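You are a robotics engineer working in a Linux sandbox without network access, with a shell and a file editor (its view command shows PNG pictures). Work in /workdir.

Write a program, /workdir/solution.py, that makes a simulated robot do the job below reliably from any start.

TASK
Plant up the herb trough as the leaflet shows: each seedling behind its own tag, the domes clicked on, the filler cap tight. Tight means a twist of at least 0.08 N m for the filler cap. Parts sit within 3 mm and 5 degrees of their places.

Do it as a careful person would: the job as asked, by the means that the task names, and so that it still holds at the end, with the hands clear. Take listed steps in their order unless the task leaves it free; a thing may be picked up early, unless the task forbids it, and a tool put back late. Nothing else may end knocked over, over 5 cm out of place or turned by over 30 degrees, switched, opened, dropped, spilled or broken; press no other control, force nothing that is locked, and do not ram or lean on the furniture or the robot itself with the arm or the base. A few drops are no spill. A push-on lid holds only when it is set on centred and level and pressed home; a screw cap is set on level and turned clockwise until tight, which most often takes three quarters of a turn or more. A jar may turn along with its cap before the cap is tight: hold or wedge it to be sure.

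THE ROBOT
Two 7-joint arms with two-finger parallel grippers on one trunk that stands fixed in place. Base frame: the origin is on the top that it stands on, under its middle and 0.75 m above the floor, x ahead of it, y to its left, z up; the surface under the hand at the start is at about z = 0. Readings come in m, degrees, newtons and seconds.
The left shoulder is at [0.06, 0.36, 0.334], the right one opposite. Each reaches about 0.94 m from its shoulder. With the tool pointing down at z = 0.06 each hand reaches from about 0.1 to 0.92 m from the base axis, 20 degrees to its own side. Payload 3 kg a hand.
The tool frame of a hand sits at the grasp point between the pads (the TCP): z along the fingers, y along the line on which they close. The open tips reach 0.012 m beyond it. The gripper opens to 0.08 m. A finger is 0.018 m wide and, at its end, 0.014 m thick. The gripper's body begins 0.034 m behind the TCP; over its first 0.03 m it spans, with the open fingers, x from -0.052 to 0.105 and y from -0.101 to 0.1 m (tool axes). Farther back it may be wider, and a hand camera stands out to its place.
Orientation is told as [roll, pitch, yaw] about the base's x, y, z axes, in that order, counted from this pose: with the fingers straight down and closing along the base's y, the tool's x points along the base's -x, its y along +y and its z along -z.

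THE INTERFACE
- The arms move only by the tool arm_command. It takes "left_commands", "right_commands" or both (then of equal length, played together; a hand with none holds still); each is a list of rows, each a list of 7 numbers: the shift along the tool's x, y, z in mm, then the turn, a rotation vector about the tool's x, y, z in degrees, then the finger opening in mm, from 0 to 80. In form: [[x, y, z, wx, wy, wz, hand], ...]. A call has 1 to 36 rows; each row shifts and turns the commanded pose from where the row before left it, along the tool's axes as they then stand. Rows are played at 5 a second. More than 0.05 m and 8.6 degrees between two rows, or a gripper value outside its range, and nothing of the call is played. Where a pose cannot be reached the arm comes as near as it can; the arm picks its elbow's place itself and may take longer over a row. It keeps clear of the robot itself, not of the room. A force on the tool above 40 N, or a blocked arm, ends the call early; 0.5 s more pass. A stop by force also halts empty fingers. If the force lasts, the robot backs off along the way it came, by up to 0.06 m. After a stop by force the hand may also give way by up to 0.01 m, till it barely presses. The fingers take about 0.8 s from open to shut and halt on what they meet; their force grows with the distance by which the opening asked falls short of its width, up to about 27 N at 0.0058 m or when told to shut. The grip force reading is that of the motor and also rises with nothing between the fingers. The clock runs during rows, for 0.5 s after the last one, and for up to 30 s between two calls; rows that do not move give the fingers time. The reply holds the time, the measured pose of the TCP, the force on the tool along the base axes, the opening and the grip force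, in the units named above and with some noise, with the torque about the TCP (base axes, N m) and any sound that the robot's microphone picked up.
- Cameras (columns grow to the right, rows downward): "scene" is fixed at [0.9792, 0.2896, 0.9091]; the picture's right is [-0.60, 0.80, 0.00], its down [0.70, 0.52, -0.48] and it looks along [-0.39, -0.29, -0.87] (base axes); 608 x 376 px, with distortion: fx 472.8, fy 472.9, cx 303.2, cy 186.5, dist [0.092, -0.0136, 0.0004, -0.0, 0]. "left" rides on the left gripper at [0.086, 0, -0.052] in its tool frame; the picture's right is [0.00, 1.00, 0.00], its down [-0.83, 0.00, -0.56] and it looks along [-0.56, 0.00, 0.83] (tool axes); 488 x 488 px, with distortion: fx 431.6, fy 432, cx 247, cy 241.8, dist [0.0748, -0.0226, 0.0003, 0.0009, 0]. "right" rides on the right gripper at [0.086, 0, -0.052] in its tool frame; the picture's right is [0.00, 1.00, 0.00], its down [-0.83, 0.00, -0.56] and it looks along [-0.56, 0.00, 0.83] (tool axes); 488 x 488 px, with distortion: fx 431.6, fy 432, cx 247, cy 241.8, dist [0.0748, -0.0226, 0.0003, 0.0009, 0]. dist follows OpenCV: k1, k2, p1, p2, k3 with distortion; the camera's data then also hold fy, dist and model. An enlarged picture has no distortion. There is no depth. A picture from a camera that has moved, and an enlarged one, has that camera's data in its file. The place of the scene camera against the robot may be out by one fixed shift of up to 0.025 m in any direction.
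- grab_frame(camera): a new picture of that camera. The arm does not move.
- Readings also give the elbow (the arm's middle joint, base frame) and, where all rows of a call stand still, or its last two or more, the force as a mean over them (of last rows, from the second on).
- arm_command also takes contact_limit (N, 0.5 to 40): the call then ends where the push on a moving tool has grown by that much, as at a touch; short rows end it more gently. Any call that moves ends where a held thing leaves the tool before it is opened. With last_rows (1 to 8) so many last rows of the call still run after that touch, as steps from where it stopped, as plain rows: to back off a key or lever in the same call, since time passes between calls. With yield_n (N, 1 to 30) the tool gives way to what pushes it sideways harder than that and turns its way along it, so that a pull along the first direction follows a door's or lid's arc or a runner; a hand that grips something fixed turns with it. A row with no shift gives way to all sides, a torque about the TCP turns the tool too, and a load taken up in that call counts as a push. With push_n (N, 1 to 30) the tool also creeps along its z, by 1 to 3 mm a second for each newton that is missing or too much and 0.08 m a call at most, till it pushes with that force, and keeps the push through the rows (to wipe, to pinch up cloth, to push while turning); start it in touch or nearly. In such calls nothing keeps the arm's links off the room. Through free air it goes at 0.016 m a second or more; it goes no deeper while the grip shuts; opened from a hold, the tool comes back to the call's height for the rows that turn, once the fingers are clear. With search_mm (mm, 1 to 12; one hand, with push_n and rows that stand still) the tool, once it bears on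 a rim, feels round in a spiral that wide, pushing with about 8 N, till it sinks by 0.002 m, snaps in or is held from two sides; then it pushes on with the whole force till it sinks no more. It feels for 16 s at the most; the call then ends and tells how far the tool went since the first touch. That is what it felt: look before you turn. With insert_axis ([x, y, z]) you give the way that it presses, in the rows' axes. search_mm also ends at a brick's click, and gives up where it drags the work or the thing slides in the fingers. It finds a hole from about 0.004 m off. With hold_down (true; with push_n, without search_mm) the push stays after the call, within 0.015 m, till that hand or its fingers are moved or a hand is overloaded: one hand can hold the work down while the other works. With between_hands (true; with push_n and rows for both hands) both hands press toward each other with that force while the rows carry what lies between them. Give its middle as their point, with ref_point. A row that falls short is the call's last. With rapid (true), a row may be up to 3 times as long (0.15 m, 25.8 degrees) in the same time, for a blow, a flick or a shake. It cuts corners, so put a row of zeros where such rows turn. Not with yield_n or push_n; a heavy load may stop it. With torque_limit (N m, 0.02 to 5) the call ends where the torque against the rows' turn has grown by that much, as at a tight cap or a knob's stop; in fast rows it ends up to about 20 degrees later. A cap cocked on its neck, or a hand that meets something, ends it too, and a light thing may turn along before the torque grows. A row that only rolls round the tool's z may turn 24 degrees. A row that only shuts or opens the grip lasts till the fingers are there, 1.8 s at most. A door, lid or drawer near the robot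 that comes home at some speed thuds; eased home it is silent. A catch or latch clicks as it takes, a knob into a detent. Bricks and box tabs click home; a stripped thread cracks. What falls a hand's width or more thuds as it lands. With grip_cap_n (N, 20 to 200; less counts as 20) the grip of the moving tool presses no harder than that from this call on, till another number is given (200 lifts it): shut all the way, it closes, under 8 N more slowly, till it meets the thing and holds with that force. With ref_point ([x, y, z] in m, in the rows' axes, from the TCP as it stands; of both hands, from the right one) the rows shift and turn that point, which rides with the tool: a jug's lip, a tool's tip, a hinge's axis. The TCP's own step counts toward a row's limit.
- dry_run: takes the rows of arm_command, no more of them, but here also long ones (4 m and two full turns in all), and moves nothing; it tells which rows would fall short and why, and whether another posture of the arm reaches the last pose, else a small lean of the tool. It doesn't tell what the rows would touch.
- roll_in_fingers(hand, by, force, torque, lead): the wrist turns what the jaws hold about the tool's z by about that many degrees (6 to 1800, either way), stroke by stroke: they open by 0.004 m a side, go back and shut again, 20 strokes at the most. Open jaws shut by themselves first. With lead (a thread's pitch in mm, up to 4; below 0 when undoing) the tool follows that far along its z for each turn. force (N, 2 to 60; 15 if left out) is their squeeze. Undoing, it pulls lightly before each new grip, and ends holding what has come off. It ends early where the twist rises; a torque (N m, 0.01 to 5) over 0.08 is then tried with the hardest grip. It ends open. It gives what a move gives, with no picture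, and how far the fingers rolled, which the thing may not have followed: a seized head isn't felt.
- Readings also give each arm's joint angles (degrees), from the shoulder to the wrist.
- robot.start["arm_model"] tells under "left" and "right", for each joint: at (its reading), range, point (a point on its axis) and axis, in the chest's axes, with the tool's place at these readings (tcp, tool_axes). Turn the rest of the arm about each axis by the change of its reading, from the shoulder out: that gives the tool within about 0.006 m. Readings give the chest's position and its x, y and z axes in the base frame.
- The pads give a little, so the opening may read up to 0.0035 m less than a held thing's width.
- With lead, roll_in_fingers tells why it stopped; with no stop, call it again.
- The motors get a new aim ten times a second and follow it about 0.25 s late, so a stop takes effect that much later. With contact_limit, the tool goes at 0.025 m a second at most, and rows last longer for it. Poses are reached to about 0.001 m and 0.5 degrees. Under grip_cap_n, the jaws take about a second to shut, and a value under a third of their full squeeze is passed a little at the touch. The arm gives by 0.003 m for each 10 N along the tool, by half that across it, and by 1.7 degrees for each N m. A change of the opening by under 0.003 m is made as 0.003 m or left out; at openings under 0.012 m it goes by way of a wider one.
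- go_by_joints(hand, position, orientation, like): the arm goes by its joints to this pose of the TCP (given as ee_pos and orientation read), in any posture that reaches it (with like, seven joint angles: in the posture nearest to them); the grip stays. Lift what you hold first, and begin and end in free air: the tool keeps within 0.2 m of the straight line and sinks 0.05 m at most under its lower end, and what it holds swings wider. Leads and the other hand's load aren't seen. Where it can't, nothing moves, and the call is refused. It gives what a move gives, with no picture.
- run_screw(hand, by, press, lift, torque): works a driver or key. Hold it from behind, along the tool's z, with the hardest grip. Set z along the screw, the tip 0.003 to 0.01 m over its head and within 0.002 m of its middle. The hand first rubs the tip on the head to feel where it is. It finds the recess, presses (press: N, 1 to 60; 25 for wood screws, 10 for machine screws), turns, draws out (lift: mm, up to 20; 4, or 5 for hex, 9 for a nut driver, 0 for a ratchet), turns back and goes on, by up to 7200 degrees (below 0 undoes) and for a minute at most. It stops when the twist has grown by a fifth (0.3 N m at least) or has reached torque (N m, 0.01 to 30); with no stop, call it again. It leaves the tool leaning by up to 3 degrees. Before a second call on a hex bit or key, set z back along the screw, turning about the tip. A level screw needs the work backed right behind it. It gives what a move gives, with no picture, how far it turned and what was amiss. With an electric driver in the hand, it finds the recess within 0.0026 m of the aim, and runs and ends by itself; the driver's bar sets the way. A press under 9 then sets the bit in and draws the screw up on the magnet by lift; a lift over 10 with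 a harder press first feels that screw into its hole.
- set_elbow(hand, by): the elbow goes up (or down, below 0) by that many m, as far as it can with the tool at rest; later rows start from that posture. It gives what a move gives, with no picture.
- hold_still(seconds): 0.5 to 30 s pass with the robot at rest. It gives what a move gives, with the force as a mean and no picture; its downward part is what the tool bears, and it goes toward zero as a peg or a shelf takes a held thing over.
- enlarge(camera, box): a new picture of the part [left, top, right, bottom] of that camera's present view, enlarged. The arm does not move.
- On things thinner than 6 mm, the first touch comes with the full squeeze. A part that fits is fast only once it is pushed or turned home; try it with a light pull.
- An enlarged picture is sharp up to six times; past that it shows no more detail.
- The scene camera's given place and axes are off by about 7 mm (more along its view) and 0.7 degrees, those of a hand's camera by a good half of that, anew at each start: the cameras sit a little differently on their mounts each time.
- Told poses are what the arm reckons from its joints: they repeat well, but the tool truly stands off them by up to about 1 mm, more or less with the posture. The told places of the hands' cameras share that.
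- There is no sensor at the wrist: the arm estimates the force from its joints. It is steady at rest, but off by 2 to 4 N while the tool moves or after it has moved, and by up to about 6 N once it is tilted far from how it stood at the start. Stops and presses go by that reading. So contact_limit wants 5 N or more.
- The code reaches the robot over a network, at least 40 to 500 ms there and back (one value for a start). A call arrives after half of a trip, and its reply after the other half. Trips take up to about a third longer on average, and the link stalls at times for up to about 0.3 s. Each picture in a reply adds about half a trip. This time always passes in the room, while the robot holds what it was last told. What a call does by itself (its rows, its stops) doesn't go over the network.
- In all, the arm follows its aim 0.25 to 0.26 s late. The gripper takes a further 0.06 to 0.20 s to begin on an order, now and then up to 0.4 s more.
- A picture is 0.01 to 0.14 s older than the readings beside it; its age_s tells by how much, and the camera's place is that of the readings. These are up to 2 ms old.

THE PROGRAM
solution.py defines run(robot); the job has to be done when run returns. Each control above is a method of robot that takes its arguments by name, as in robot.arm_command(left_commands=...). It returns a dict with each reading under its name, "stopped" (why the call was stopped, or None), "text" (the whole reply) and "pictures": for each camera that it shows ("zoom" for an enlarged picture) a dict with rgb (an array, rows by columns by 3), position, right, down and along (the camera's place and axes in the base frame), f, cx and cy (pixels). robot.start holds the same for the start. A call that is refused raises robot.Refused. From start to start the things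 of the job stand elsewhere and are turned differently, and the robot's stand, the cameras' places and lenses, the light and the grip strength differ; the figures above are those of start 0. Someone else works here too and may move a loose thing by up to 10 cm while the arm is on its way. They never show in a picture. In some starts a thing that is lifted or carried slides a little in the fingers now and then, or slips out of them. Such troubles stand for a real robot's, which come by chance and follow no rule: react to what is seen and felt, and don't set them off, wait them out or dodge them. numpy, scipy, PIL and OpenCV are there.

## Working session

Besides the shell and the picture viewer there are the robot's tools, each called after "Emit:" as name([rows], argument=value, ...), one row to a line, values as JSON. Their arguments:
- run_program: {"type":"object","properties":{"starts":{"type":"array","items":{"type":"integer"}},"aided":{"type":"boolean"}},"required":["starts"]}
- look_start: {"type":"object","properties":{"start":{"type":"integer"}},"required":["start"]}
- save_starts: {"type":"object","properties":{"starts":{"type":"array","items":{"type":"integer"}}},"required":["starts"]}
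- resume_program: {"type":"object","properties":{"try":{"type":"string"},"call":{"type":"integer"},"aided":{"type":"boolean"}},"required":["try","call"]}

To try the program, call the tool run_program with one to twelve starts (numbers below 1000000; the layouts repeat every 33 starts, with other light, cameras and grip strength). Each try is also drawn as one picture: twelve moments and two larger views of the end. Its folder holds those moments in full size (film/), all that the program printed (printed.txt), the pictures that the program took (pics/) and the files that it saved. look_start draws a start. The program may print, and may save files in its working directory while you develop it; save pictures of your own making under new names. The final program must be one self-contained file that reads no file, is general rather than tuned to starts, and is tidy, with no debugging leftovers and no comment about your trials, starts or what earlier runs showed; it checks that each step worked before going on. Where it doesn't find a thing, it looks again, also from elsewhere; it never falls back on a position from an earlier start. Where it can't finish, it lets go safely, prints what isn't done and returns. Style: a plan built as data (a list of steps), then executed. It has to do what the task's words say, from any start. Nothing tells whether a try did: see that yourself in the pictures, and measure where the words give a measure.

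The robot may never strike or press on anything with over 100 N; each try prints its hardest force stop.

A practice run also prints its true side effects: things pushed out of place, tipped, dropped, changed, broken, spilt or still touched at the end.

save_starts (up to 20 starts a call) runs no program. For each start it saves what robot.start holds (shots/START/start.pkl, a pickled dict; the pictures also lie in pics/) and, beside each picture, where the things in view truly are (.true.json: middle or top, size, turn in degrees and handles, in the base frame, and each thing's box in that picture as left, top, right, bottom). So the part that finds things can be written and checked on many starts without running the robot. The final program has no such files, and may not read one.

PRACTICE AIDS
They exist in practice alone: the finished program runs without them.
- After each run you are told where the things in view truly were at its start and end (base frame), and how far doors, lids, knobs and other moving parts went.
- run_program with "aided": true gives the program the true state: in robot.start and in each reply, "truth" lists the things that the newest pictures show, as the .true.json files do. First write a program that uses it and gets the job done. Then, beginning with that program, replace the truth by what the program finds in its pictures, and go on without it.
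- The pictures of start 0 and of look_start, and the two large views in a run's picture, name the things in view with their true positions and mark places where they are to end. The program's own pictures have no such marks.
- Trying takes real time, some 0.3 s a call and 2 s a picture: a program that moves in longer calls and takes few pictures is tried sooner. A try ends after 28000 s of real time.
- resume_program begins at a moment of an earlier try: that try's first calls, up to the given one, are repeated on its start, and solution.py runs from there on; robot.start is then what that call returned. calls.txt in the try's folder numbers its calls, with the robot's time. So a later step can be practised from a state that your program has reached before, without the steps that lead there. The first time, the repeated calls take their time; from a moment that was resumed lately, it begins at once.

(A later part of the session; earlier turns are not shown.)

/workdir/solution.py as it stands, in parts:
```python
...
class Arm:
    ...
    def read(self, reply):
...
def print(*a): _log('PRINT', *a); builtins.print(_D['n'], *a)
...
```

```bash
cd /workdir && ls && ls runs | tail -20 && cat build.sh && wc -l src/*.py && cp -r src src_071
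```

```text
__pycache__
base0.py
build.sh
cfg.py
data
dev_collect.py
dev_wrap.py
e1.py
ed.py
fm.py
insp.pkl
l2.sh
l3.py
l4.py
lg.sh
m1.py
m2.py
m3.py
meas.py
ml.py
mont.py
mv.py
pics
pv.py
res.sh
runs
shots
show.py
solution.py
src
src_022
src_025
src_032
src_033
src_037
src_041pre
src_052
src_056
src_057
start0
sv.txt
t1.py
t10.py
t11.py
t12.py
t13.py
t14.py
t15.py
t16.py
t17.py
t18.py
t2.py
t3.py
t4.py
t5.py
t6.py
t7.py
t8.py
t9.py
t_b.py
t_bones.py
t_c.py
t_cap.py
t_cx.py
t_e.py
t_e2.py
t_f.py
t_face.py
t_face2.py
t_g.py
t_h.py
t_i.py
t_in.py
t_insp.py
t_k.py
t_lib.py
t_ls.py
t_m.py
t_mc.py
t_mv.py
t_p.py
t_plan.py
t_sl.py
t_sv.py
t_sw.py
t_t.py
t_uj.py
t_w2.py
t_w3.py
t_w4.py
t_why.py
t_x.py
tab.py
tune.py
v
x_b.py
x_cfg.py
x_drop.py
x_e.py
x_grip.py
x_h.py
x_post.py
x_press.py
x_stop.py
063_start1
063_start10
063_start16
063_start3
063_start6
063_start7
064_start7
065_start16
066_start16
067_start1
067_start12
067_start17
067_start20
067_start24
067_start27
067_start3
067_start8
068_start3
069_start12
070_start17
#!/bin/sh
# ./build.sh [dev]
cd /workdir
cat src/a_head.py src/b_shapes.py src/c_vision.py src/d_arm.py src/e_job.py > solution.py
[ "$1" = dev ] && cat dev_wrap.py $2 >> solution.py
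python -m py_compile solution.py && wc -l solution.py
  133 src/a_head.py
  175 src/b_shapes.py
  641 src/c_vision.py
  226 src/d_arm.py
  806 src/e_job.py
 1981 total
```

```bash
cd /workdir && cat src/a_head.py src/e_job.py | head -700
```

```text
"""Plants up the herb trough: deck, filler cap, pots, seedlings, tags, domes.

Lengths are in mm, angles in degrees, poses are 4 x 4 matrices in the base frame.
Things are found by colour and located by fitting their edges in the hand cameras' pictures.
"""
import itertools
from contextlib import suppress
from dataclasses import dataclass, field
from functools import cached_property

import cv2
import numpy as np
from scipy.ndimage import gaussian_filter1d
from scipy.spatial import ConvexHull, KDTree
from scipy.spatial.distance import cdist
from scipy.spatial.transform import Rotation


class Trouble(Exception):
    """A step did not go as it should."""


class Stuck(Trouble):
    """A part did not go into its seat, and is still held."""


class Strayed(Stuck):
    """The trough is not where it was."""


class OutOfReach(Trouble):
    """No hand can take a thing in the way that was asked."""


# ---------------------------------------------------------------- geometry

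inv = np.linalg.inv
norm = np.linalg.norm
DOWN = np.diag([-1.0, 1.0, -1.0, 1.0])


def shift(x=0.0, y=0.0, z=0.0):
    pose = np.eye(4)
    pose[:3, 3] = x, y, z
    return pose


def turn(x=0.0, y=0.0, z=0.0):
    pose = np.eye(4)
    pose[:3, :3] = cv2.Rodrigues(np.radians([float(x), float(y), float(z)]))[0]
    return pose


def turn_of(pose):
    return Rotation.from_matrix(pose[:3, :3]).as_rotvec(degrees=True)


def carry(pose, points):
    return np.asarray(points, float) @ pose[:3, :3].T + pose[:3, 3]


def nudged(pose, step):
    """The pose shifted by step[:3] and turned about its own origin by step[3:]."""
    result = turn(*step[3:]) @ pose
    result[:3, 3] = pose[:3, 3] + step[:3]
    return result


def at_height(pose, z):
    return shift(z=z - pose[2, 3]) @ pose


def wrapped(angle):
    return (angle + 180.0) % 360.0 - 180.0


def heading(vector):
    return float(np.degrees(np.arctan2(vector[1], vector[0])))


def tilt_of(pose):
    return float(np.degrees(np.arccos(np.clip(pose[2, 2], -1, 1))))


def swing_between(a, b):
    """The angle between the z axes of two poses."""
    return tilt_of(inv(a) @ b)


def lean_and_yaw(pose):
    """Splits an orientation into a yaw and the lean (a rotation vector) that follows it."""
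    axis = np.array([-pose[1, 2], pose[0, 2] + 1e-12, 0.0])
    lean = axis / norm(axis) * tilt_of(pose)
    return lean, heading((turn(*-lean) @ pose)[:, 0])


def yaw_of(pose):
    return lean_and_yaw(pose)[1]


def upright(pose):
    return shift(*pose[:3, 3]) @ turn(z=yaw_of(pose))


def apart(a, b):
    """Distance between two poses as seen from above."""
    return float(norm(a[:2, 3] - b[:2, 3]))


def ring(radius, z, x=0.0, y=0.0, count=36):
    angles = np.linspace(0, 2 * np.pi, count, endpoint=False)
    return np.c_[x + radius * np.cos(angles), y + radius * np.sin(angles), np.full(count, z)]


def lathe(*profile, x=0.0, y=0.0):
    return np.vstack([ring(radius, z, x, y, 48) for radius, z in profile])


def box(xs, ys, zs):
    return np.array(list(itertools.product(xs, ys, zs)), float)


def frame(x, y, half_x, half_y, z):
    return np.array([[x - half_x, y - half_y, z], [x + half_x, y - half_y, z],
                     [x + half_x, y + half_y, z], [x - half_x, y + half_y, z]], float)


def both_ways(*angles):
    return tuple(sorted({way * angle for angle in angles for way in (1, -1)}))


def span(low, high, step):
    return np.linspace(low, high, int(np.ceil((high - low) / step)) + 1)


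# ---------------------------------------------------------------- the job

@dataclass(frozen=True)
class Hold:
    """A way of taking a part between the fingers."""
    at: tuple  # the point on the part down to which the fingertips reach
    openings: tuple  # of the fingers, as they come and as they let go
    widths: tuple  # least and greatest opening that is read while the part is held
    leans: tuple = (0,)  # the tool's tilts on the part, about the line on which the fingers close
    spins: tuple = ()  # the tool's yaws on the part; none for a round part, which takes any
    bite: float = 7.0  # how far leaning fingers reach past the part's axis
    twist: float = 0.0  # the tool's turn about its own axis after that
    aside: float = 0.0  # how far off the part's axis the fingers close, to take it by its wall

    def tool(self, spin, lean):
        """The tool's pose on the part."""
        rise = self.bite * np.cos(np.radians(lean)) + 9 * abs(np.sin(np.radians(lean)))
        return (shift(*self.at) @ shift(z=rise) @ turn(z=spin) @ turn(y=lean)
                @ shift(0, self.aside, 12 - self.bite) @ turn(z=self.twist) @ DOWN)


@dataclass(frozen=True)
class Handling:
    """How a sort of part is taken and set in."""
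    fasten: object  # the Job method that takes it the last stretch into its seat
    depth: float  # how far it sinks past what stands around its seat
    play: float  # how far off its foot may be as it enters
    fitting: Hold  # for setting it in
    shifting: tuple = ()  # holds for moving it to a better place
    passing: Hold = None  # for picking it up fallen and passing it to the other hand


@dataclass(frozen=True)
class Step:
    """One part to be fitted."""
    part: str
    seat: tuple  # where it belongs: on the deck, or for the deck on the trough
    handling: Handling


@dataclass
class Grip:
    """A chosen way of taking a thing."""
    arm: Arm
    thing: Thing
    hold: Hold
    grasp: np.ndarray  # the thing's pose in the tool frame


LOOKOUTS = (  # rounds of the survey: the camera's distance and slant, and the places to look at
    (500, 0, ((500, -140), (390, -330), (520, -450), (470, 110), (510, 290))),
    (500, 0, ((270, -420), (640, -300), (380, -130), (620, -80))),
    (400, -20, ((590, 120), (590, 300), (420, 200), (560, 440))),
    (400, -20, ((520, -620), (550, -400), (550, -200), (550, -10))),
    (500, 0, ((300, 100), (300, 350), (660, 200), (660, -500))),
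)
ROUND_VIEWS = ((0, 55, 260), (75, 0, 230), (-75, 0, 230), (0, 20, 340))  # yaw, pitch, distance
SLANTS = (0, -10, 10, -20, 20, -30, 30, -40, -55)
ALL_ROUND = tuple(range(0, 360, 15))
POKE = Hold((0, 0, 0), (0, 0), (0, 0), (0, -15, 15, 35), ALL_ROUND, bite=0)  # with shut fingers
BIASES = (0.0, 0.0, 1.3, -1.3)
ATTEMPTS = 7


class Job:
    def __init__(self, robot):
        self.robot, self.scene = robot, Scene()
        self.troubles = (Trouble, robot.Refused, ValueError, cv2.error)
        self.arms = [Arm(robot, side) for side in ("left", "right")]
        self.shunned = []  # tool poses at which a grip has failed in this step

    # ---- getting about

    def travel(self, arm, goal):
        """Goes up, across at the lowest height that clears all things, and down to the goal.

        Where the hand has little room on its way down, it goes slowly and stops at a touch.
        """
        hand = boxes = hand_boxes(arm.width if arm.load else arm.opening)
        obstacles = self.scene.obstacles(arm.load)
        if arm.load:
            corners = carry(arm.grasp, arm.load.shape.corners)
            boxes = [*hand, (corners.min(axis=0), corners.max(axis=0))]
        else:
            arm.untwist(obstacles)
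        lowest = min(arm.pose[2, 3], goal[2, 3])
        for height in np.arange(lowest, max(lowest, 420) + 1, 15):
            start, end = (at_height(pose, max(height, pose[2, 3])) for pose in (arm.pose, goal))
            if all(clearance(pose, boxes, obstacles) > 16 and arm.elbow_room(pose, obstacles) > 100
                   for pose in [start] + arm.between(start, end, 20.0)):
                break
        if all(clearance(pose, hand, obstacles) > 9 for pose in arm.between(end, goal, 10.0)):
            return arm.move(start, end, goal)
        arm.move(start, end)
        if arm.lower(goal, 4.0, 8):
            raise Trouble(f"the {arm.side} hand met something on its way down")

    def call_on(self, arm):
        """Takes any other arm out of this one's way."""
        for other in self.arms:
            if other is not arm and apart(other.pose, other.rest) > 30:
                self.travel(other, other.rest)
        return arm

    def nearest_arm(self, pose):
        """The nearest arm; one with an empty hand and a calibrated camera is preferred."""
        return min(self.arms, key=lambda arm: (
            bool(arm.load), norm(pose[:3, 3] - arm.shoulder) + 200 * (arm.trim is None)))

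    # ---- looking

    def view_from(self, arm, poses):
        """Takes a picture from the first of these poses that is clear and well within reach."""
        obstacles = self.scene.obstacles()
        pose = min(poses, key=lambda pose: (
            clearance(pose, hand_boxes(80), obstacles) < 25 or arm.elbow_room(pose, obstacles) < 90,
            max(arm.strain(pose), 0.82)))
        arm.opening = 80.0
        self.travel(self.call_on(arm), pose)
        return arm.look()

    def view_from_above(self, place, distance, slant=0):
        arm, ground = self.nearest_arm(place), at_height(place, 0)
        pitch = tilt_of(arm.mount) + slant
        return self.view_from(arm, [
            arm.facing(ground, arm.azimuth(ground), pitch + more, distance + extra)
            for extra in (0, 60, 120) for more in SLANTS if slant + more >= -40])

    def views_round(self, arm, place):
        """Pictures of a place from several sides."""
        for aside, pitch, distance in ROUND_VIEWS:
            yaws = [arm.azimuth(place) + share * (aside + WRIST_MIDDLE[arm.side] / 3)
                    for share in (1, 0.7, 0.4)]
            yield self.view_from(arm, [arm.facing(place, yaw, max(pitch + slant, -15), distance)
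                                       for slant in SLANTS for yaw in yaws])

    def survey(self, wanted):
        """Looks over the table, from more and more places, until these things are found."""
        for distance, slant, places in LOOKOUTS:
            if any(thing.pose is None for thing in wanted):
                self.scene.take_in(*[self.view_from_above(shift(*place), distance, slant)
                                     for place in places])

    def locate(self, thing):
        """Makes sure of a thing's place from straight above it; searches for it if it is gone."""
        self.scene.phantoms.clear()
        for _ in range(6):
            self.survey([thing])
            last = thing.pose
            if last is None:
                break
            for distance, slant in ((310 + thing.shape.radius / 2, 0), (420, -20), (500, 0)):
                view = self.view_from_above(last, distance, slant)
                if thing in self.scene.take_in(view):
                    break
            else:
                thing.pose, view = last, None
            if apart(thing.pose, last) < 30:
                if self.inspect(thing, view):
                    return
                self.scene.phantoms.append(middle_of(thing))
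                thing.pose = None
        raise Trouble(f"the {thing.kind.name} is not to be seen")

    def inspect(self, thing, view):
        """Whether the thing is there, given the picture that showed it from above, if any did.

        One that rests askew is measured from several sides, since one view can't tell its tilt.
        """
        views = [view] if view else []
        if askew(thing):
            views = list(self.views_round(self.nearest_arm(thing.pose), shift(*middle_of(thing))))
            sighting = fit_from_all_sides(views, thing.shape, thing.pose,
                                          self.scene.known(thing, self.scene.trough))
            painted = sum(bears_paint(each, sighting.pose, thing.kind) for each in views)
            mistaken = any(coincides(sighting, thing.kind, other) for other in self.scene.known()
                           if other.shape is thing.shape and other.state == "seated")
            if sighting.score < (0.65 if thing.shape is DOME else 0.45) or painted < 2 or mistaken:
                return False
            thing.pose = sighting.pose
        if views and thing.shape is CAP:
            thing.pose = ends_told_apart(views, thing.pose)
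        return bool(views)

    def locate_trough(self):
        """Makes sure of the trough's place; the side with the emblem faces away from the robot."""
        trough, deck = self.scene.trough, self.scene.deck
        if deck.state == "seated":
            with suppress(Strayed):
                return self.sight_deck(self.view_from_above(deck.pose, 340))
        trough.state = "loose"
        self.locate(trough)
        trough.pose = shift(*trough.pose[:2, 3]) @ turn(z=yaw_of(trough.pose) % 180)
        trough.state = "fixed"
        if deck.state == "seated":
            self.scene.move_deck(trough.pose @ shift(z=DECK_LEVEL))
            self.sight_deck(self.view_from_above(deck.pose, 340), reach=16)

    def calibrate(self, arm):
        """Finds how the camera sits on its mount, from views of the deck from several sides."""
        deck = self.scene.deck
        others = self.scene.known(deck, self.scene.trough)
        sightings = [fit_afresh(view, DECK, deck.pose, leeway(15, 1), others, reach=16)
                     for view in self.views_round(arm, deck.pose)]
        sightings = [sighting for sighting in sightings if sighting.score > 0.7]
        if len(sightings) < 3:
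            raise Trouble("the deck is not where it was")
        arm.trim, pose = camera_trim(sightings)
        self.scene.move_deck(pose)

    def sight_deck(self, view, reach=7):
        """Refreshes the seated deck's place from a close view."""
        deck, prior = self.scene.deck, leeway((3, 3, 0.4), (0.15, 0.15, 1.5))
        others = self.scene.known(deck, self.scene.trough)
        sighting = max((fit(view, DECK, deck.pose, prior, others, within) for within in (0, reach)),
                       key=score_of)
        if sighting.score < 0.5:
            raise Strayed("the trough is not where it was")
        self.scene.move_deck(sighting.pose)

    def sight_load(self, arm, view):
        """Refreshes how the held thing sits in the fingers.

        A small thing that hangs from them can only slide down. Others may swing as well, though
        that doesn't show on a tag whose edge is toward the camera.
        """
        def fit_from(pose, slides, swing):
            pivot = arm.pose[:3, 3] - pose[:3, 3]
            return fit(view, shape, pose, leeway(slides, (0.5, swing, 0.5), arm.pose, pivot))

        thing = arm.load
        hanging = thing.kind.small and tilt_of(thing.pose) < 10
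        shape = {SEEDLING: PINCHED, DOME: KNOB if hanging else DOME}.get(thing.shape, thing.shape)
        best = fit_from(thing.pose, (0.3, 0.7, 0.8), 0.4)
        if best.score < 0.85:
            swings = (0,) if hanging or arm.hold is TAGS.fitting else both_ways(0, 4, 9, 15)
            slips = [shift(z=-drop) @ arm.pose @ turn(y=swing) @ arm.grasp
                     for drop in (-3, 0, 3, 6, 9) for swing in swings]
            slips.sort(key=lambda pose: Outline(view, shape, pose, ()).slide(1.5))
            slipped = max((fit_from(pose, (0.3, 0.5, 2), 0.4 + max(swings) / 10)
< truncated lines 376-421 >
..., around), pose @ tool) for tool in tools]

    def choose(self, thing, hold, targets=()):
        """A grip on the thing, and the pose at one of the targets to which it can be taken."""
        options = []
        for arm, lean in itertools.product(self.arms, hold.leans):
            tools = [hold.tool(spin, lean) for spin in hold.spins or level_spins(thing.pose)]
            picks = self.approaches(arm, thing, thing.pose, tools, hold.openings[0])
            if arm.trim is None or max(merit for merit, _ in picks) == -np.inf:
                continue
            pairs = [] if targets else list(zip(picks, picks))
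            for target in targets:
                tools = [hold.tool(spin, lean) for spin in hold.spins or level_spins(target)]
                places = self.approaches(arm, thing, target, tools, hold.openings[1])
                pairs += zip(picks, places) if hold.spins else itertools.product(picks, places)
            options += [(a + b + min(a, b) - apart(pick, place) / 100, arm, lean, pick, place)
                        for (a, pick), (b, place) in pairs if a + b > -np.inf]
        reached = {}
        for _, arm, lean, pick, place in sorted(options, key=lambda option: -option[0]):
            for tool in (pick, place):
                if id(tool) not in reached:
                    reached[id(tool)] = self.call_on(arm).can_reach(shift(z=70) @ tool, tool)
                if not reached[id(tool)]:
                    break
            else:
                if not hold.spins:
                    thing.pose = pick @ inv(hold.tool(0, lean))
                grasp = inv(pick) @ thing.pose
                return Grip(arm, thing, hold, grasp), place @ grasp
        raise OutOfReach(f"the {thing.kind.name} is out of reach")

    # ---- picking and setting down

    def close_on(self, grip, *other_fingers):
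        """Comes at the thing along the fingers, looking twice on the way, and takes it."""
        arm, thing, hold = grip.arm, grip.thing, grip.hold
        self.shunned.append(thing.pose @ inv(grip.grasp))
        arm.opening = float(hold.openings[0])
        self.travel(arm, thing.pose @ inv(grip.grasp) @ shift(z=-55))
        for back in (24, 0):
            sighting = self.scene.follow(arm.look(*other_fingers), thing)
            if sighting.score > 0.5:
                thing.pose = settled(sighting, thing.pose, hold)
            elif sighting.outline.seen > 0.3 and not (askew(thing) and sighting.score > 0.35):
                raise Trouble(f"the {thing.kind.name} is not where it was")
            goal = thing.pose @ inv(grip.grasp)
            x, y, z = carry(inv(goal), arm.pose[:3, 3])
            if np.hypot(x, y) > 2.5:
                arm.move(goal @ shift(z=z))
            if arm.lower(goal @ shift(z=-back), 4.0, 8):
                if carry(inv(goal), arm.pose[:3, 3])[2] < -5:
                    raise Trouble(f"the hand met something on its way to the {thing.kind.name}")
                arm.move(shift(z=1) @ arm.pose)
        if thing.shape is SEEDLING:
            arm.pinch(2 * SEEDLING.corners[:, 0].max())
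        else:
            arm.grip(0)
            if arm.width > hold.widths[1]:
                arm.play([arm.pose @ shift(z=-3)] * 4)  # frees fingertips that bear on something
        if not hold.widths[0] < arm.width < hold.widths[1]:
            arm.grip(hold.openings[0])
            raise Trouble(f"the fingers did not close on the {thing.kind.name}")
        self.shunned.pop()
        self.scene.vacate(thing)
        arm.load, arm.hold, thing.state = thing, hold, "held"
        arm.origin = None if askew(thing) and tilt_of(thing.pose) < 45 else thing.pose
        arm.grasp = shift(*carry(inv(arm.pose), goal[:3, 3]) * (1, 0, 1)) @ grip.grasp

    def pick(self, grip):
        arm = grip.arm
        self.close_on(grip)
        arm.lower(shift(z=22) @ arm.pose, 4.0, 30)
        arm.move(shift(z=23) @ arm.pose)
        self.sight_load(arm, arm.look())

    def let_go(self, arm, rise=60):
        """Opens the fingers, backs them out if one is inside the thing, and draws the hand up."""
        arm.grip(arm.hold.openings[1])
        arm.load.pose, arm.load.state, arm.load = arm.pose @ arm.grasp, "loose", None
        if arm.hold.aside:
            arm.move(arm.pose @ shift(z=-30))
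        arm.move(shift(z=rise) @ arm.pose)

    def set_down(self, arm, target):
        """Puts the held thing on the ground at that pose."""
        self.travel(self.call_on(arm), shift(z=35) @ target @ inv(arm.grasp))
        for _ in range(2):
            self.sight_load(arm, arm.look())
            arm.move(shift(z=10) @ target @ inv(arm.grasp))
        arm.lower(shift(z=-FLOOR - 1) @ target @ inv(arm.grasp), 1.0, 6)
        self.let_go(arm, 80)

    def hand_over(self, giver, hold):
        """Offers the held thing to the other hand, which takes it in that hold."""
        thing, taker = giver.load, next(arm for arm in self.arms if arm is not giver)
        side, angle = np.sign(giver.shoulder[1]), 180 - tilt_of(giver.grasp)
        meeting = shift(520, np.clip(giver.pose[1, 3], -180, 180), 250)
        self.travel(giver, meeting @ turn(x=-side * angle / 2) @ turn(z=-side * 90) @ DOWN)
        self.sight_load(giver, giver.look())
        tool = min((hold.tool(spin, 0) for spin in hold.spins or (90, -90)),
                   key=lambda tool: abs(yaw_of(thing.pose @ tool @ DOWN)))
        taker.opening = float(hold.openings[0])
        self.travel(taker, thing.pose @ tool @ shift(z=-130))
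        if not hold.spins:
            thing.pose = thing.pose @ tool @ inv(hold.tool(0, 0))
            tool = hold.tool(0, 0)
        self.close_on(Grip(taker, thing, hold, inv(tool)), *giver.fingers(2.0))
        taker.origin, giver.load = None, None
        giver.grip(giver.hold.openings[0])
        giver.move(giver.pose @ shift(z=-90))
        self.sight_load(taker, taker.look())
        return self.call_on(taker)

    def best_turn(self, arm, targets):
        """One of the targets, turned about its axis as suits the hand that holds the thing."""
        spins = (0, 180) if arm.hold.spins else ALL_ROUND
        tools = [turn(z=spin) @ inv(arm.grasp) for spin in spins]
        places = [place for target in targets
                  for place in self.approaches(arm, arm.load, target, tools, arm.hold.openings[1])]
        for merit, place in sorted(places, key=lambda place: -place[0]):
            if merit > -np.inf and arm.can_reach(shift(z=70) @ place, place):
                return place @ arm.grasp
        raise Trouble(f"the place for the {arm.load.kind.name} is out of reach")

    def put_back(self, arm):
        """Sets the held thing down where it was, if it rested well there, or on a free spot."""
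        if arm.origin is None:
            arm.origin = self.best_turn(arm, self.scene.free_spots(arm.load))
        self.set_down(arm, arm.origin)

    def ease(self, thing, pose, hold):
        """How well the thing could be taken from above in that hold if it lay at that pose."""
        tools = sorted((hold.tool(spin, lean) for lean in hold.leans
                        for spin in hold.spins or level_spins(pose)),
                       key=lambda tool: tilt_of(pose @ tool @ DOWN))[:10]
        return max(merit for arm in self.arms
                   for merit, _ in self.approaches(arm, thing, pose, tools, hold.openings[0]))

    def better_rests(self, thing, spots, hold):
        """Lists of poses on these spots: standing ones, then lying ones that suit that hold."""
        shape = thing.shape
        if spots and not thing.kind.standing:
            yield spots
        stances = [shape.fallen, turn(x=180)] if shape is CAP else [shape.fallen]
        for stance in stances if spots and askew(thing) else ():
            lying = shape.laid(stance @ shift(*-shape.middle), 0)
            poses = [spot @ turn(z=yaw) @ lying for spot in spots for yaw in ALL_ROUND[::2]]
            poses.sort(key=lambda at: apart(at, thing.pose) / 200 - self.ease(thing, at, hold))
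            yield poses[:14]
            yield poses[:60]

    def ways_out(self, thing, holds):
        """Directions in which a fallen thing would get to where it could be taken."""
        tried = set()
        for way in self.scene.free_ways(thing) if tilt_of(thing.pose) > 65 else ():
            goal, course = shift(*way) @ thing.pose, round(heading(way))
            if (course not in tried and all(apart(goal, other) > 12 for other in self.shunned)
                    and any(self.ease(thing, goal, hold) > -np.inf for hold in holds)):
                self.shunned.append(goal)
                tried.add(course)
                yield way / norm(way)

    def coax(self, thing, way):
        """Moves a fallen thing a little that way with the shut fingers.

        They push it from behind where they have room, and else roll or drag it by its top.
        """
        def worth(option):
            arm, sunk, start, end = option
            merit = self.merit(arm, start, 0, around)
            return merit if merit == -np.inf else min(merit, self.merit(arm, end, 0, around)) + sunk

        points, around = carry(thing.pose, thing.shape.skin), self.around(thing, thing.pose)
        flat = thing.kind.standing is not None
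        crest = points[points[:, 2] > points[:, 2].max() - (4 if flat else 1)]
        top = crest.mean(axis=0)
        if flat:  # it may as well be touched toward its freest end
            top += 0.7 * (crest[cdist(crest, around).min(axis=1).argmax()] - top)
        behind = ((points - top) @ way).min() - 18
        tools = [POKE.tool(yaw_of(self.scene.trough.pose) + spin, lean)
                 for spin in POKE.spins for lean in POKE.leans]
        options = [(arm, sunk, *(shift(*top + step * way - (0, 0, sunk)) @ tool for step in steps))
                   for sunk, steps in ((14, (behind, behind + 60)), (0, (2 if flat else -6, 45)))
                   for arm in self.arms for tool in tools]
        arm, sunk, start, end = best = max(options, key=worth)
        if worth(best) == -np.inf:
            raise OutOfReach(f"the {thing.kind.name} is out of reach")
        arm.opening = 0.0
        self.travel(self.call_on(arm), shift(z=15 + sunk) @ start)
        arm.lower(shift(z=0 if sunk else -2.5 if thing.shape is SEEDLING else -12) @ start, 1.0, 5)
        arm.lower(at_height(end, arm.pose[2, 3] - (2.2 if flat else 0.6)), 2.5, 9)
        arm.move(shift(z=60) @ arm.pose)
        thing.pose = shift(*(20 + 2 * sunk) * way) @ thing.pose

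    def make_room(self, thing):
        """Moves a thing that can't be taken as it rests, or else the nearest one in its way."""
        near = [other for other in self.scene.known() if other.state == "loose" and other.kind.small
                and other.shape is not other.kind.standing and apart(other.pose, thing.pose) < 140]
        for mover in sorted(near, key=lambda other: apart(other.pose, thing.pose)):
            handling = next(step.handling for step in PLAN if step.part == mover.kind.name)
            spots = [spot for spot in self.scene.free_spots(mover)
                     if mover is thing or apart(spot, thing.pose) > 150]
            rests = self.better_rests(mover, spots, handling.passing)
            for targets, hold in itertools.product(rests, handling.shifting):
                with suppress(OutOfReach):
                    grip, target = self.choose(mover, hold, targets)
                    self.pick(grip)
                    return self.set_down(grip.arm, target)
            for way in self.ways_out(mover, handling.shifting):
                with suppress(OutOfReach):
                    return self.coax(mover, way)
        self.shunned.clear()
        for way in self.scene.free_ways(thing) if askew(thing) else ():
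            with suppress(OutOfReach):
                return self.coax(thing, way / norm(way))
        raise OutOfReach(f"the {thing.kind.name} is out of reach")

    def stand_up(self, thing, handling):
        """Takes a fallen thing with one hand and then, in its hold for fitting, with the other."""
        if not handling.passing or tilt_of(thing.pose) < 45:
            raise OutOfReach(f"the {thing.kind.name} has not fallen over")
        grip, _ = self.choose(thing, handling.passing)
        self.pick(grip)
        return self.hand_over(grip.arm, handling.fitting)

    def fetch(self, thing, step):
        """Gets the thing into a hand, ready to be set in; gives the arm and the seated pose."""
        for _ in range(5):
            with suppress(OutOfReach):
                grip, target = self.choose(thing, step.handling.fitting, [self.seat(step)])
                self.pick(grip)
                return grip.arm, target
            try:
                arm = self.stand_up(thing, step.handling)
                if thing.kind.standing:
                    return arm, self.best_turn(arm, [self.seat(step)])
                self.put_back(arm)
            except OutOfReach:
                self.make_room(thing)
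            self.locate(thing)
        raise OutOfReach(f"the {thing.kind.name} is out of reach")

    # ---- fitting a part

    def pots_at(self, pose):
        return [pot for pot in self.scene.known()
                if pot.shape is POT and pot.state == "seated" and apart(pot.pose, pose) < 10]

    def seat(self, step):
        """The pose in which the step's part belongs; seedlings and domes go by their pot."""
        if step.part == "deck":
            return self.scene.trough.pose @ shift(*step.seat)
        pose = self.scene.deck.pose @ shift(*step.seat)
        for pot in self.pots_at(pose):
            pose[:2, 3] = carry(pot.pose, [0, 0, 48])[:2]
        return pose

    def aim(self, arm, step, spin):
        """Looks at the held part and at its seat, and gives the tool pose that would seat it."""
        view, scene = arm.look(), self.scene
        self.sight_load(arm, view)
        if arm.load is not scene.deck:
            self.sight_deck(view)
        for pot in self.pots_at(self.seat(step)):
            sighting = fit(view, POT, pot.pose, leeway((1, 1, 0.1), 0.1),
                           scene.known(pot, scene.trough))
            if sighting.score > 0.6 and sighting.outline.seen > 0.25:
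                pot.pose = sighting.pose
        return self.seat(step) @ turn(z=spin) @ inv(arm.grasp)

    def set_in(self, arm, step, spin, bias):
        """Brings the held part over its seat and into it, off by the bias along the tool's x."""
        depth, play = step.handling.depth, step.handling.play
        self.travel(arm, shift(z=depth + 25) @ self.seat(step) @ turn(z=spin) @ inv(arm.grasp))
        for _ in range(4):
            goal = self.aim(arm, step, spin) @ shift(x=bias)
            over = shift(z=depth + 5) @ goal
            off = (over @ arm.grasp - arm.load.pose)[:3, 3]
            if norm(off[:2]) < play and norm(off) < 3 and swing_between(over, arm.pose) < 1.2:
                break
```

```bash
cd /workdir && sed -n 240,290p src/e_job.py && echo ...... && sed -n 565,806p src/e_job.py
```

```text
                     for drop in (-3, 0, 3, 6, 9) for swing in swings]
            slips.sort(key=lambda pose: Outline(view, shape, pose, ()).slide(1.5))
            slipped = max((fit_from(pose, (0.3, 0.5, 2), 0.4 + max(swings) / 10)
                           for pose in slips[-3:]), key=score_of)
            if slipped.score > best.score + 0.1 + swing_between(slipped.pose, best.pose) / 100:
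                best = slipped
        leafless = hanging and best.score < 0.6 and own_paint(view, best.pose, thing.kind) < 0.04
        if arm.width < 1 or (shape is PINCHED and (best.score < 0.35 or leafless)):
            on_deck = thing.kind.small and over_trough(thing.pose[:3, 3], self.scene.trough.pose)
            thing.pose = thing.shape.laid(thing.pose, DECK_LEVEL if on_deck else FLOOR)
            thing.state, arm.load = "loose", None
            raise Trouble(f"the {thing.kind.name} has slipped out of the fingers")
        if best.score > 0.35:
            thing.pose, arm.grasp = best.pose, inv(arm.pose) @ best.pose

    # ---- choosing a grip

    def merit(self, arm, tool, opening, around):
        """How well the arm can work at that pose among these obstacles; -inf if not at all."""
        body, tips = (carry(tool, points)[:, 2].min() for points in (
            BODY_CORNERS, box((-9, 9), both_ways(opening / 2 + 14), (12,))))
        tilt, wrist = tilt_of(tool @ DOWN), arm.wrist(tool)
        if tilt > 78 or body < 16 or tips < -4 or wrist[2] < 110:
            return -np.inf
        strain = max(arm.strain(tool), arm.strain(shift(z=50) @ tool))
        failures = sum(apart(pose, tool) < 8 and norm(turn_of(inv(pose) @ tool)) < 20
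                       for pose in self.shunned)
        if strain > 1.3 or failures > 1:
            return -np.inf
        room = min(clearance(pose, hand_boxes(opening), around)
                   for pose in (tool, tool @ shift(z=-25), tool @ shift(z=-55), shift(z=40) @ tool))
        elbow_room = arm.elbow_room(tool, around)
        if room < 0 or elbow_room < 76 or np.any(norm(around - wrist, axis=1) < 60):
            return -np.inf
        return (min(room, 4 + room / 5) + elbow_room / 15 - 3 * strain - 4 * failures - tilt / 15
                - max(50 - body, 0) / 10 - norm(tool[:3, 3] - arm.shoulder) / 150)

    def around(self, thing, pose):
        """The obstacles that matter in handling the thing at that pose."""
        points = self.scene.obstacles(thing)
        points = points[(norm(points - pose[:3, 3], axis=1) < 420) | (points[:, 2] > TALL)]
        support = points[:, 2] < thing.shape.lowest(pose) + 5
        points[support, 2] -= 7  # the fingertips may touch what it rests on
        return points

    def approaches(self, arm, thing, pose, tools, opening):
        """These tool poses on the thing, as (merit, pose in the base frame)."""
        around = self.around(thing, pose)
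        return [(self.merit(arm, pose @ tool, opening, around), pose @ tool) for tool in tools]

    def choose(self, thing, hold, targets=()):
......
            off = (over @ arm.grasp - arm.load.pose)[:3, 3]
            if norm(off[:2]) < play and norm(off) < 3 and swing_between(over, arm.pose) < 1.2:
                break
            arm.move(over)
        step.handling.fasten(self, arm, goal)

    def rest_in(self, arm, goal):
        """Lowers a part until it rests in its seat."""
        if not arm.lower(shift(z=7) @ goal, 3.0, 7):
            arm.lower(shift(z=-1.5) @ goal, 1.0, 6)
        for reach in (2.5, 4.0):
            if arm.above(goal) > 2.2:
                arm.jiggle(reach, reach / 3, 6)
        self.expect_at(arm, goal, 3.0)

    def plant(self, arm, goal):
        """Lowers a seedling onto the floor of its pot without pressing it."""
        arm.lower(shift(z=0.5) @ goal, 2.5, 6)
        self.expect_at(arm, goal, 8.0)

    def push_in(self, arm, goal):
        """Pushes a tag's stem down its socket, feeling for the slot if it meets the rim."""
        arm.lower(shift(z=11) @ goal, 0.8, 6)
        if arm.above(goal) > 14:
            arm.play([arm.pose] * 3, push_n=10, search_mm=4)
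        self.expect_at(arm, goal, 15.0)
        arm.lower(at_height(arm.pose, goal[2, 3] - 5), 1.2, 14)
        self.expect_at(arm, goal, 8.0)

    def click_on(self, arm, goal):
        """Presses a dome onto its pot, giving way sideways, until it is heard to snap."""
        def touch_down():
            arm.lower(shift(z=-3) @ goal, 1.0, 6)
            if arm.above(goal) > 7:
                arm.jiggle(4.5, 0, 5)

        arm.lower(shift(z=14) @ goal, 4.0, 7)
        self.expect_at(arm, goal, 18.0)
        for press in (touch_down,
                      lambda: arm.play([arm.pose] * 8, push_n=20, yield_n=2),
                      lambda: arm.play([arm.pose] * 8, push_n=29, yield_n=2),
                      lambda: arm.lower(shift(z=-25) @ arm.pose, 1.0, 34)):
            press()
            if "snap" in arm.text:
                arm.play([shift(z=GIVE * max(arm.force[2], 0.0)) @ arm.pose] * 2)
                return
            self.expect_at(arm, goal, 7.0)
        raise Stuck("the dome did not snap on")

    def screw_on(self, arm, goal):
        """Sets the cap on the neck and turns it until the twist shows that it is tight."""
        arm.lower(shift(z=3) @ goal, 0.8, 6)
        self.expect_at(arm, goal, 7.5)
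        turned = arm.roll(by=900, torque=0.14, lead=3)
        if "torque asked" not in arm.stopped:
            turned += arm.roll(by=900, torque=0.14, lead=3)
        if "torque asked" not in arm.stopped or turned < 240:
            arm.roll(by=-900, lead=-3)
            arm.grip(0)
            raise Stuck("the cap did not run down its thread and come tight")

    @staticmethod
    def expect_at(arm, goal, within):
        if arm.above(goal) > within:
            raise Stuck(f"the {arm.load.kind.name} did not go down into its seat")

    def sits(self, view, thing, step):
        """Whether the picture shows the part in its seat."""
        scene = self.scene
        if thing is scene.deck:
            sighting = fit_afresh(view, DECK, self.seat(step), leeway(4, 2), (), reach=8)
        else:
            self.sight_deck(view)
            sighting = fit(view, thing.shape, self.seat(step), leeway((1, 1, 0.5), 1.5),
                           scene.known(thing, scene.trough))
        level = at_height(upright(sighting.pose), self.seat(step)[2, 3])
        raised = abs(carry(sighting.pose - level, thing.shape.corners)[:, 2]).max()
        paint = own_paint(view, sighting.pose, thing.kind)
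        if sighting.score < 0.45 or raised > 2.8 or paint < 0.06:
            return False
        thing.pose, thing.state = level, "seated"
        return True

    def check_seated(self, arm, thing, step):
        """Looks at a part just set in; at a tag from aslant, as the hand sees only its edge."""
        if thing.kind.standing or not self.sits(arm.look(), thing, step):
            views = (self.view_from_above(thing.pose, 300, slant)
                     for slant in ((-30, 25) if thing.kind.standing else (0,)))
            if not any(self.sits(view, thing, step) for view in views):
                raise Trouble(f"the {thing.kind.name} does not sit in its place")

    def fit_part(self, step):
        """One attempt at a step."""
        scene = self.scene
        spare = [thing for thing in scene.things
                 if thing.kind.name == step.part and thing.state == "loose"]
        thing = min(spare, key=self.bother)
        if thing is scene.deck:
            self.locate(thing)
        covered = any(over_trough(corner, scene.trough.pose)
                      for corner in carry(scene.deck.pose, DECK.corners))
        for arm in self.arms if covered else [self.nearest_arm(scene.deck.pose)]:
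            if arm.trim is None:
                self.calibrate(arm)
        if thing is not scene.deck:
            self.locate(thing)
        elif not covered:
            self.locate_trough()
        arm, target = self.fetch(thing, step)
        spin = yaw_of(inv(self.seat(step)) @ target)
        if thing is scene.deck and covered:
            self.locate_trough()
        for bias in BIASES:
            try:
                self.set_in(self.call_on(arm), step, spin, bias)
                break
            except Stuck as trouble:
                if bias == BIASES[-1]:
                    raise
                print(f"{step.part}: {trouble}")
                arm.move(shift(z=step.handling.depth + 10) @ arm.pose)
                if isinstance(trouble, Strayed):
                    self.locate_trough()
        self.let_go(arm, 130 if thing is scene.deck else 60)
        self.check_seated(arm, thing, step)

    def bother(self, thing):
        """Ranks like parts: any on the trough, then standing ones, and of these the near ones."""
        if thing.pose is None or thing is self.scene.deck:
            return np.inf
        return (apart(thing.pose, self.scene.deck.pose) + 1000 * (tilt_of(thing.pose) > 45)
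                - 2000 * aloft(thing.shape, thing.pose))

    def recover(self):
        """After trouble: gets the hands up and clear, and puts back what is held."""
        for arm in sorted(self.arms, key=lambda arm: bool(arm.load)):
            with suppress(*self.troubles):
                if arm.pose[2, 3] < 300:
                    arm.move(shift(z=50) @ arm.pose if arm.load else arm.pose @ shift(z=-50))
            with suppress(Trouble):
                if arm.load:
                    self.sight_load(arm, arm.look())
            if arm.load:
                self.put_back(arm)

    def carry_out(self, step):
        self.shunned.clear()
        for attempt in range(ATTEMPTS):
            try:
                if attempt:
                    self.recover()
                    if self.scene.deck.state == "seated":
                        self.locate_trough()
                self.fit_part(step)
                return True
            except self.troubles as trouble:
                print(f"{step.part}: {trouble}")
        with suppress(*self.troubles):
            self.recover()
        return False

    def withdraw(self):
        """Gets the hands clear; what could not be put back is lowered onto whatever is below."""
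        for arm in self.arms:
            with suppress(*self.troubles):
                if arm.load:
                    arm.lower(at_height(arm.pose, 0), 4.0, 6)
                    self.let_go(arm)
                self.travel(arm, arm.rest)


def level_spins(pose):
    """The tool's yaws on a round thing; on a fallen one the fingers have to close nearly level."""
    if abs(tilt_of(pose) - 90) > 45:
        return ALL_ROUND
    level = heading(pose[2, :2])
    return [level + side + roll for side in (0, 180) for roll in both_ways(0, 11, 22)]


def settled(sighting, last, hold):
    """A measured pose, without the slight tilt and the spin that a round thing can't show."""
    pose = sighting.pose
    if not hold.spins:
        pose = pose @ turn(z=yaw_of(inv(pose) @ last))
    return upright(pose) if tilt_of(pose) < PLUMB and sighting.shape is not DECK else pose


# ---------------------------------------------------------------- the plan

DECKS = Handling(Job.rest_in, 6, 0.8, Hold((15, HOLE_Y, 3), (30, 24), (2, 8), spins=(90, -90)))
CAPS = Handling(
    Job.screw_on, 9.2, 0.8, Hold((0, 0, 5.5), (39, 46), (25, 32)),
    [Hold((0, 0, 8), (39, 39), (25, 32), both_ways(0, 20, 40, 140, 160, 180)),
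     Hold((0, 0, 11), (39, 39), (25, 32)),
     Hold((0, 0, -1), (39, 39), (25, 32), both_ways(55, 72, 90, 108, 125), bite=4),
     Hold((0, 0, -1), (24, 24), (12, 19), both_ways(90), bite=-6, twist=90)],
    Hold((0, 0, 0), (39, 39), (25, 32), (-110, -130, -142)))
POTS = Handling(
    Job.rest_in, 38.5, 1.5, Hold((0, 0, 45.5), (66, 58), (44, 52.5), both_ways(0, 15, 30)),
    [Hold((0, 0, 45.5), (62, 58), (44, 52.5), both_ways(0, 15, 30, 45)),
     Hold((0, 0, 10), (54, 50), (31, 42), both_ways(60, 75, 90)),
     Hold((0, 0, 17), (50, 50), (33, 43), both_ways(75, 90, 105, 120)),
     *(Hold((0, 0, 44.5), (17, 17), (2, 9), both_ways(0, 20, 40, 58), bite=9, aside=wall)
       for wall in both_ways(21))],
    Hold((0, 0, 9), (54, 50), (31, 42), (-90, -105, -120, -135)))
SEEDLINGS = Handling(
    Job.plant, 26.5, 1.2, Hold((0, 0, 28.5), (48, 41), (24, 33)),
    [Hold((0, 0, 28.5), (42, 41), (24, 33), both_ways(0, 20, 40)),
     Hold((0, 0, 8), (46, 41), (24, 33), both_ways(60, 75, 90, 110)),
     Hold((0, 0, 10), (40, 40), (24, 33), both_ways(55, 75, 90, 105, 125), bite=3)],
    Hold((0, 0, 8), (46, 41), (24, 33), (-105, -125)))
TAGS = Handling(
    Job.push_in, 17, 0.7, Hold((0, 0, 24), (20, 12), (0.7, 4.2), spins=(0, 180)),
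    [Hold((0, 0, 19), (49, 49), (35, 43), both_ways(45, 60, 75, 90, 105), (90, -90), bite=3),
     Hold((0, 0, -3), (18, 18), (4.5, 10), both_ways(90), (90, -90), bite=3),
     Hold((0, 0, 10), (47, 47), (33, 41), both_ways(90), (90, -90), bite=3, twist=90)],
    Hold((0, 0, -3), (20, 20), (4.5, 10), (-90,), (90, -90), bite=3))
DOMES = Handling(
    Job.click_on, 52, 0.9, Hold((0, 0, 72), (34, 30), (9.5, 16)),
    [Hold((0, 0, 72), (34, 34), (9.5, 16), both_ways(0, 25, 45, 55, 65, 75, 88)),
     Hold((0, 0, 75), (34, 34), (9.5, 16), both_ways(100)),
     *(Hold((0, 0, -4), (17, 17), (1, 9), both_ways(120, 135), aside=wall)
       for wall in both_ways(25))],
    Hold((0, 0, 22), (70, 66), (48, 58), (-90, -105, -120)))

PLAN = [
    Step("deck", (0, 0, DECK_LEVEL), DECKS),
    Step("filler cap", (NECK_X, HOLE_Y, 1), CAPS),
    *(Step("pot", (x, HOLE_Y, -38.5), POTS) for x in HOLES.values()),
    *(Step(f"{herb} seedling", (x, HOLE_Y, -12), SEEDLINGS) for herb, x in HOLES.items()),
    *(Step(f"{herb} tag", (x, SOCKET_Y, -9), TAGS) for herb, x in HOLES.items()),
    *(Step("dome", (x, HOLE_Y, 4), DOMES) for x in HOLES.values()),
]


def run(robot):
    job = Job(robot)
    with suppress(*job.troubles):
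        job.survey(job.scene.things)
    left_over = list(itertools.dropwhile(job.carry_out, PLAN))
    job.withdraw()
    print("Not done: " + ", ".join(step.part for step in left_over) if left_over else "All done.")
```

```bash
cd /workdir && ls runs | sed 's/.*_start//' | sort -n -u | tr '\n' ' '
```

```text
0 1 2 3 4 5 6 7 8 9 10 11 12 13 14 15 16 17 18 19 20 21 22 23 24 25 26 27 28 29 30 31 32 34 39 41 49 50 53 56 57 58 62 64 65 66 67 68 69 70 71 72 73 74 75 76 77 78 79 80 81 84 85 87 88 94 95 96 97 2058 5901 23456 137134 143134 157690 179463 179608 180155 196555 213015 215208 221590 226621 233130 312945 323225 339302 390718 414533 448792 481157 583220 667818 668320 676732 733100 746936 836673 942416 943524 947499 966602 
```

```bash
cd /workdir && sed -i 's/^ATTEMPTS = 7/ATTEMPTS = 9/' src/e_job.py && ./build.sh && awk 'length>100{print FILENAME": "FNR}' solution.py; python -m pyflakes solution.py 2>&1 | head; python - <<'E'
import ast,re,collections
s=open('solution.py').read()
t=ast.parse(s)
names=collections.Counter(re.findall(r'[A-Za-z_][A-Za-z_0-9]*',s))
for n in ast.walk(t):
    if isinstance(n,(ast.FunctionDef,ast.ClassDef)) and names[n.name]<2: print('unused',n.name)
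    if isinstance(n,ast.Name) and isinstance(n.ctx,ast.Store) and names[n.id]<2: print('unused',n.id)
import random,os
used={int(d.split('start')[1]) for d in os.listdir('runs') if 'start' in d}
random.seed(71)
lay=list(range(33)); random.shuffle(lay)
out=[]
for l in lay:
    while True:
        n=random.randrange(100,30000)*33+l
        if n not in used: break
    out.append(n)
print(out[:11]);print(out[11:22]);print(out[22:])
E
rm -rf src_071; cp -r src src_071
```

```text
1981 solution.py
python3.13: No module named pyflakes
unused __post_init__
[963972, 902681, 475872, 485484, 108573, 721273, 25934, 273349, 656453, 163035, 171968]
[269967, 876784, 799834, 947147, 556721, 386910, 325444, 628705, 22166, 275008, 382933]
[228607, 428005, 34949, 78273, 108807, 273099, 109487, 322777, 153722, 453090, 519770]
```

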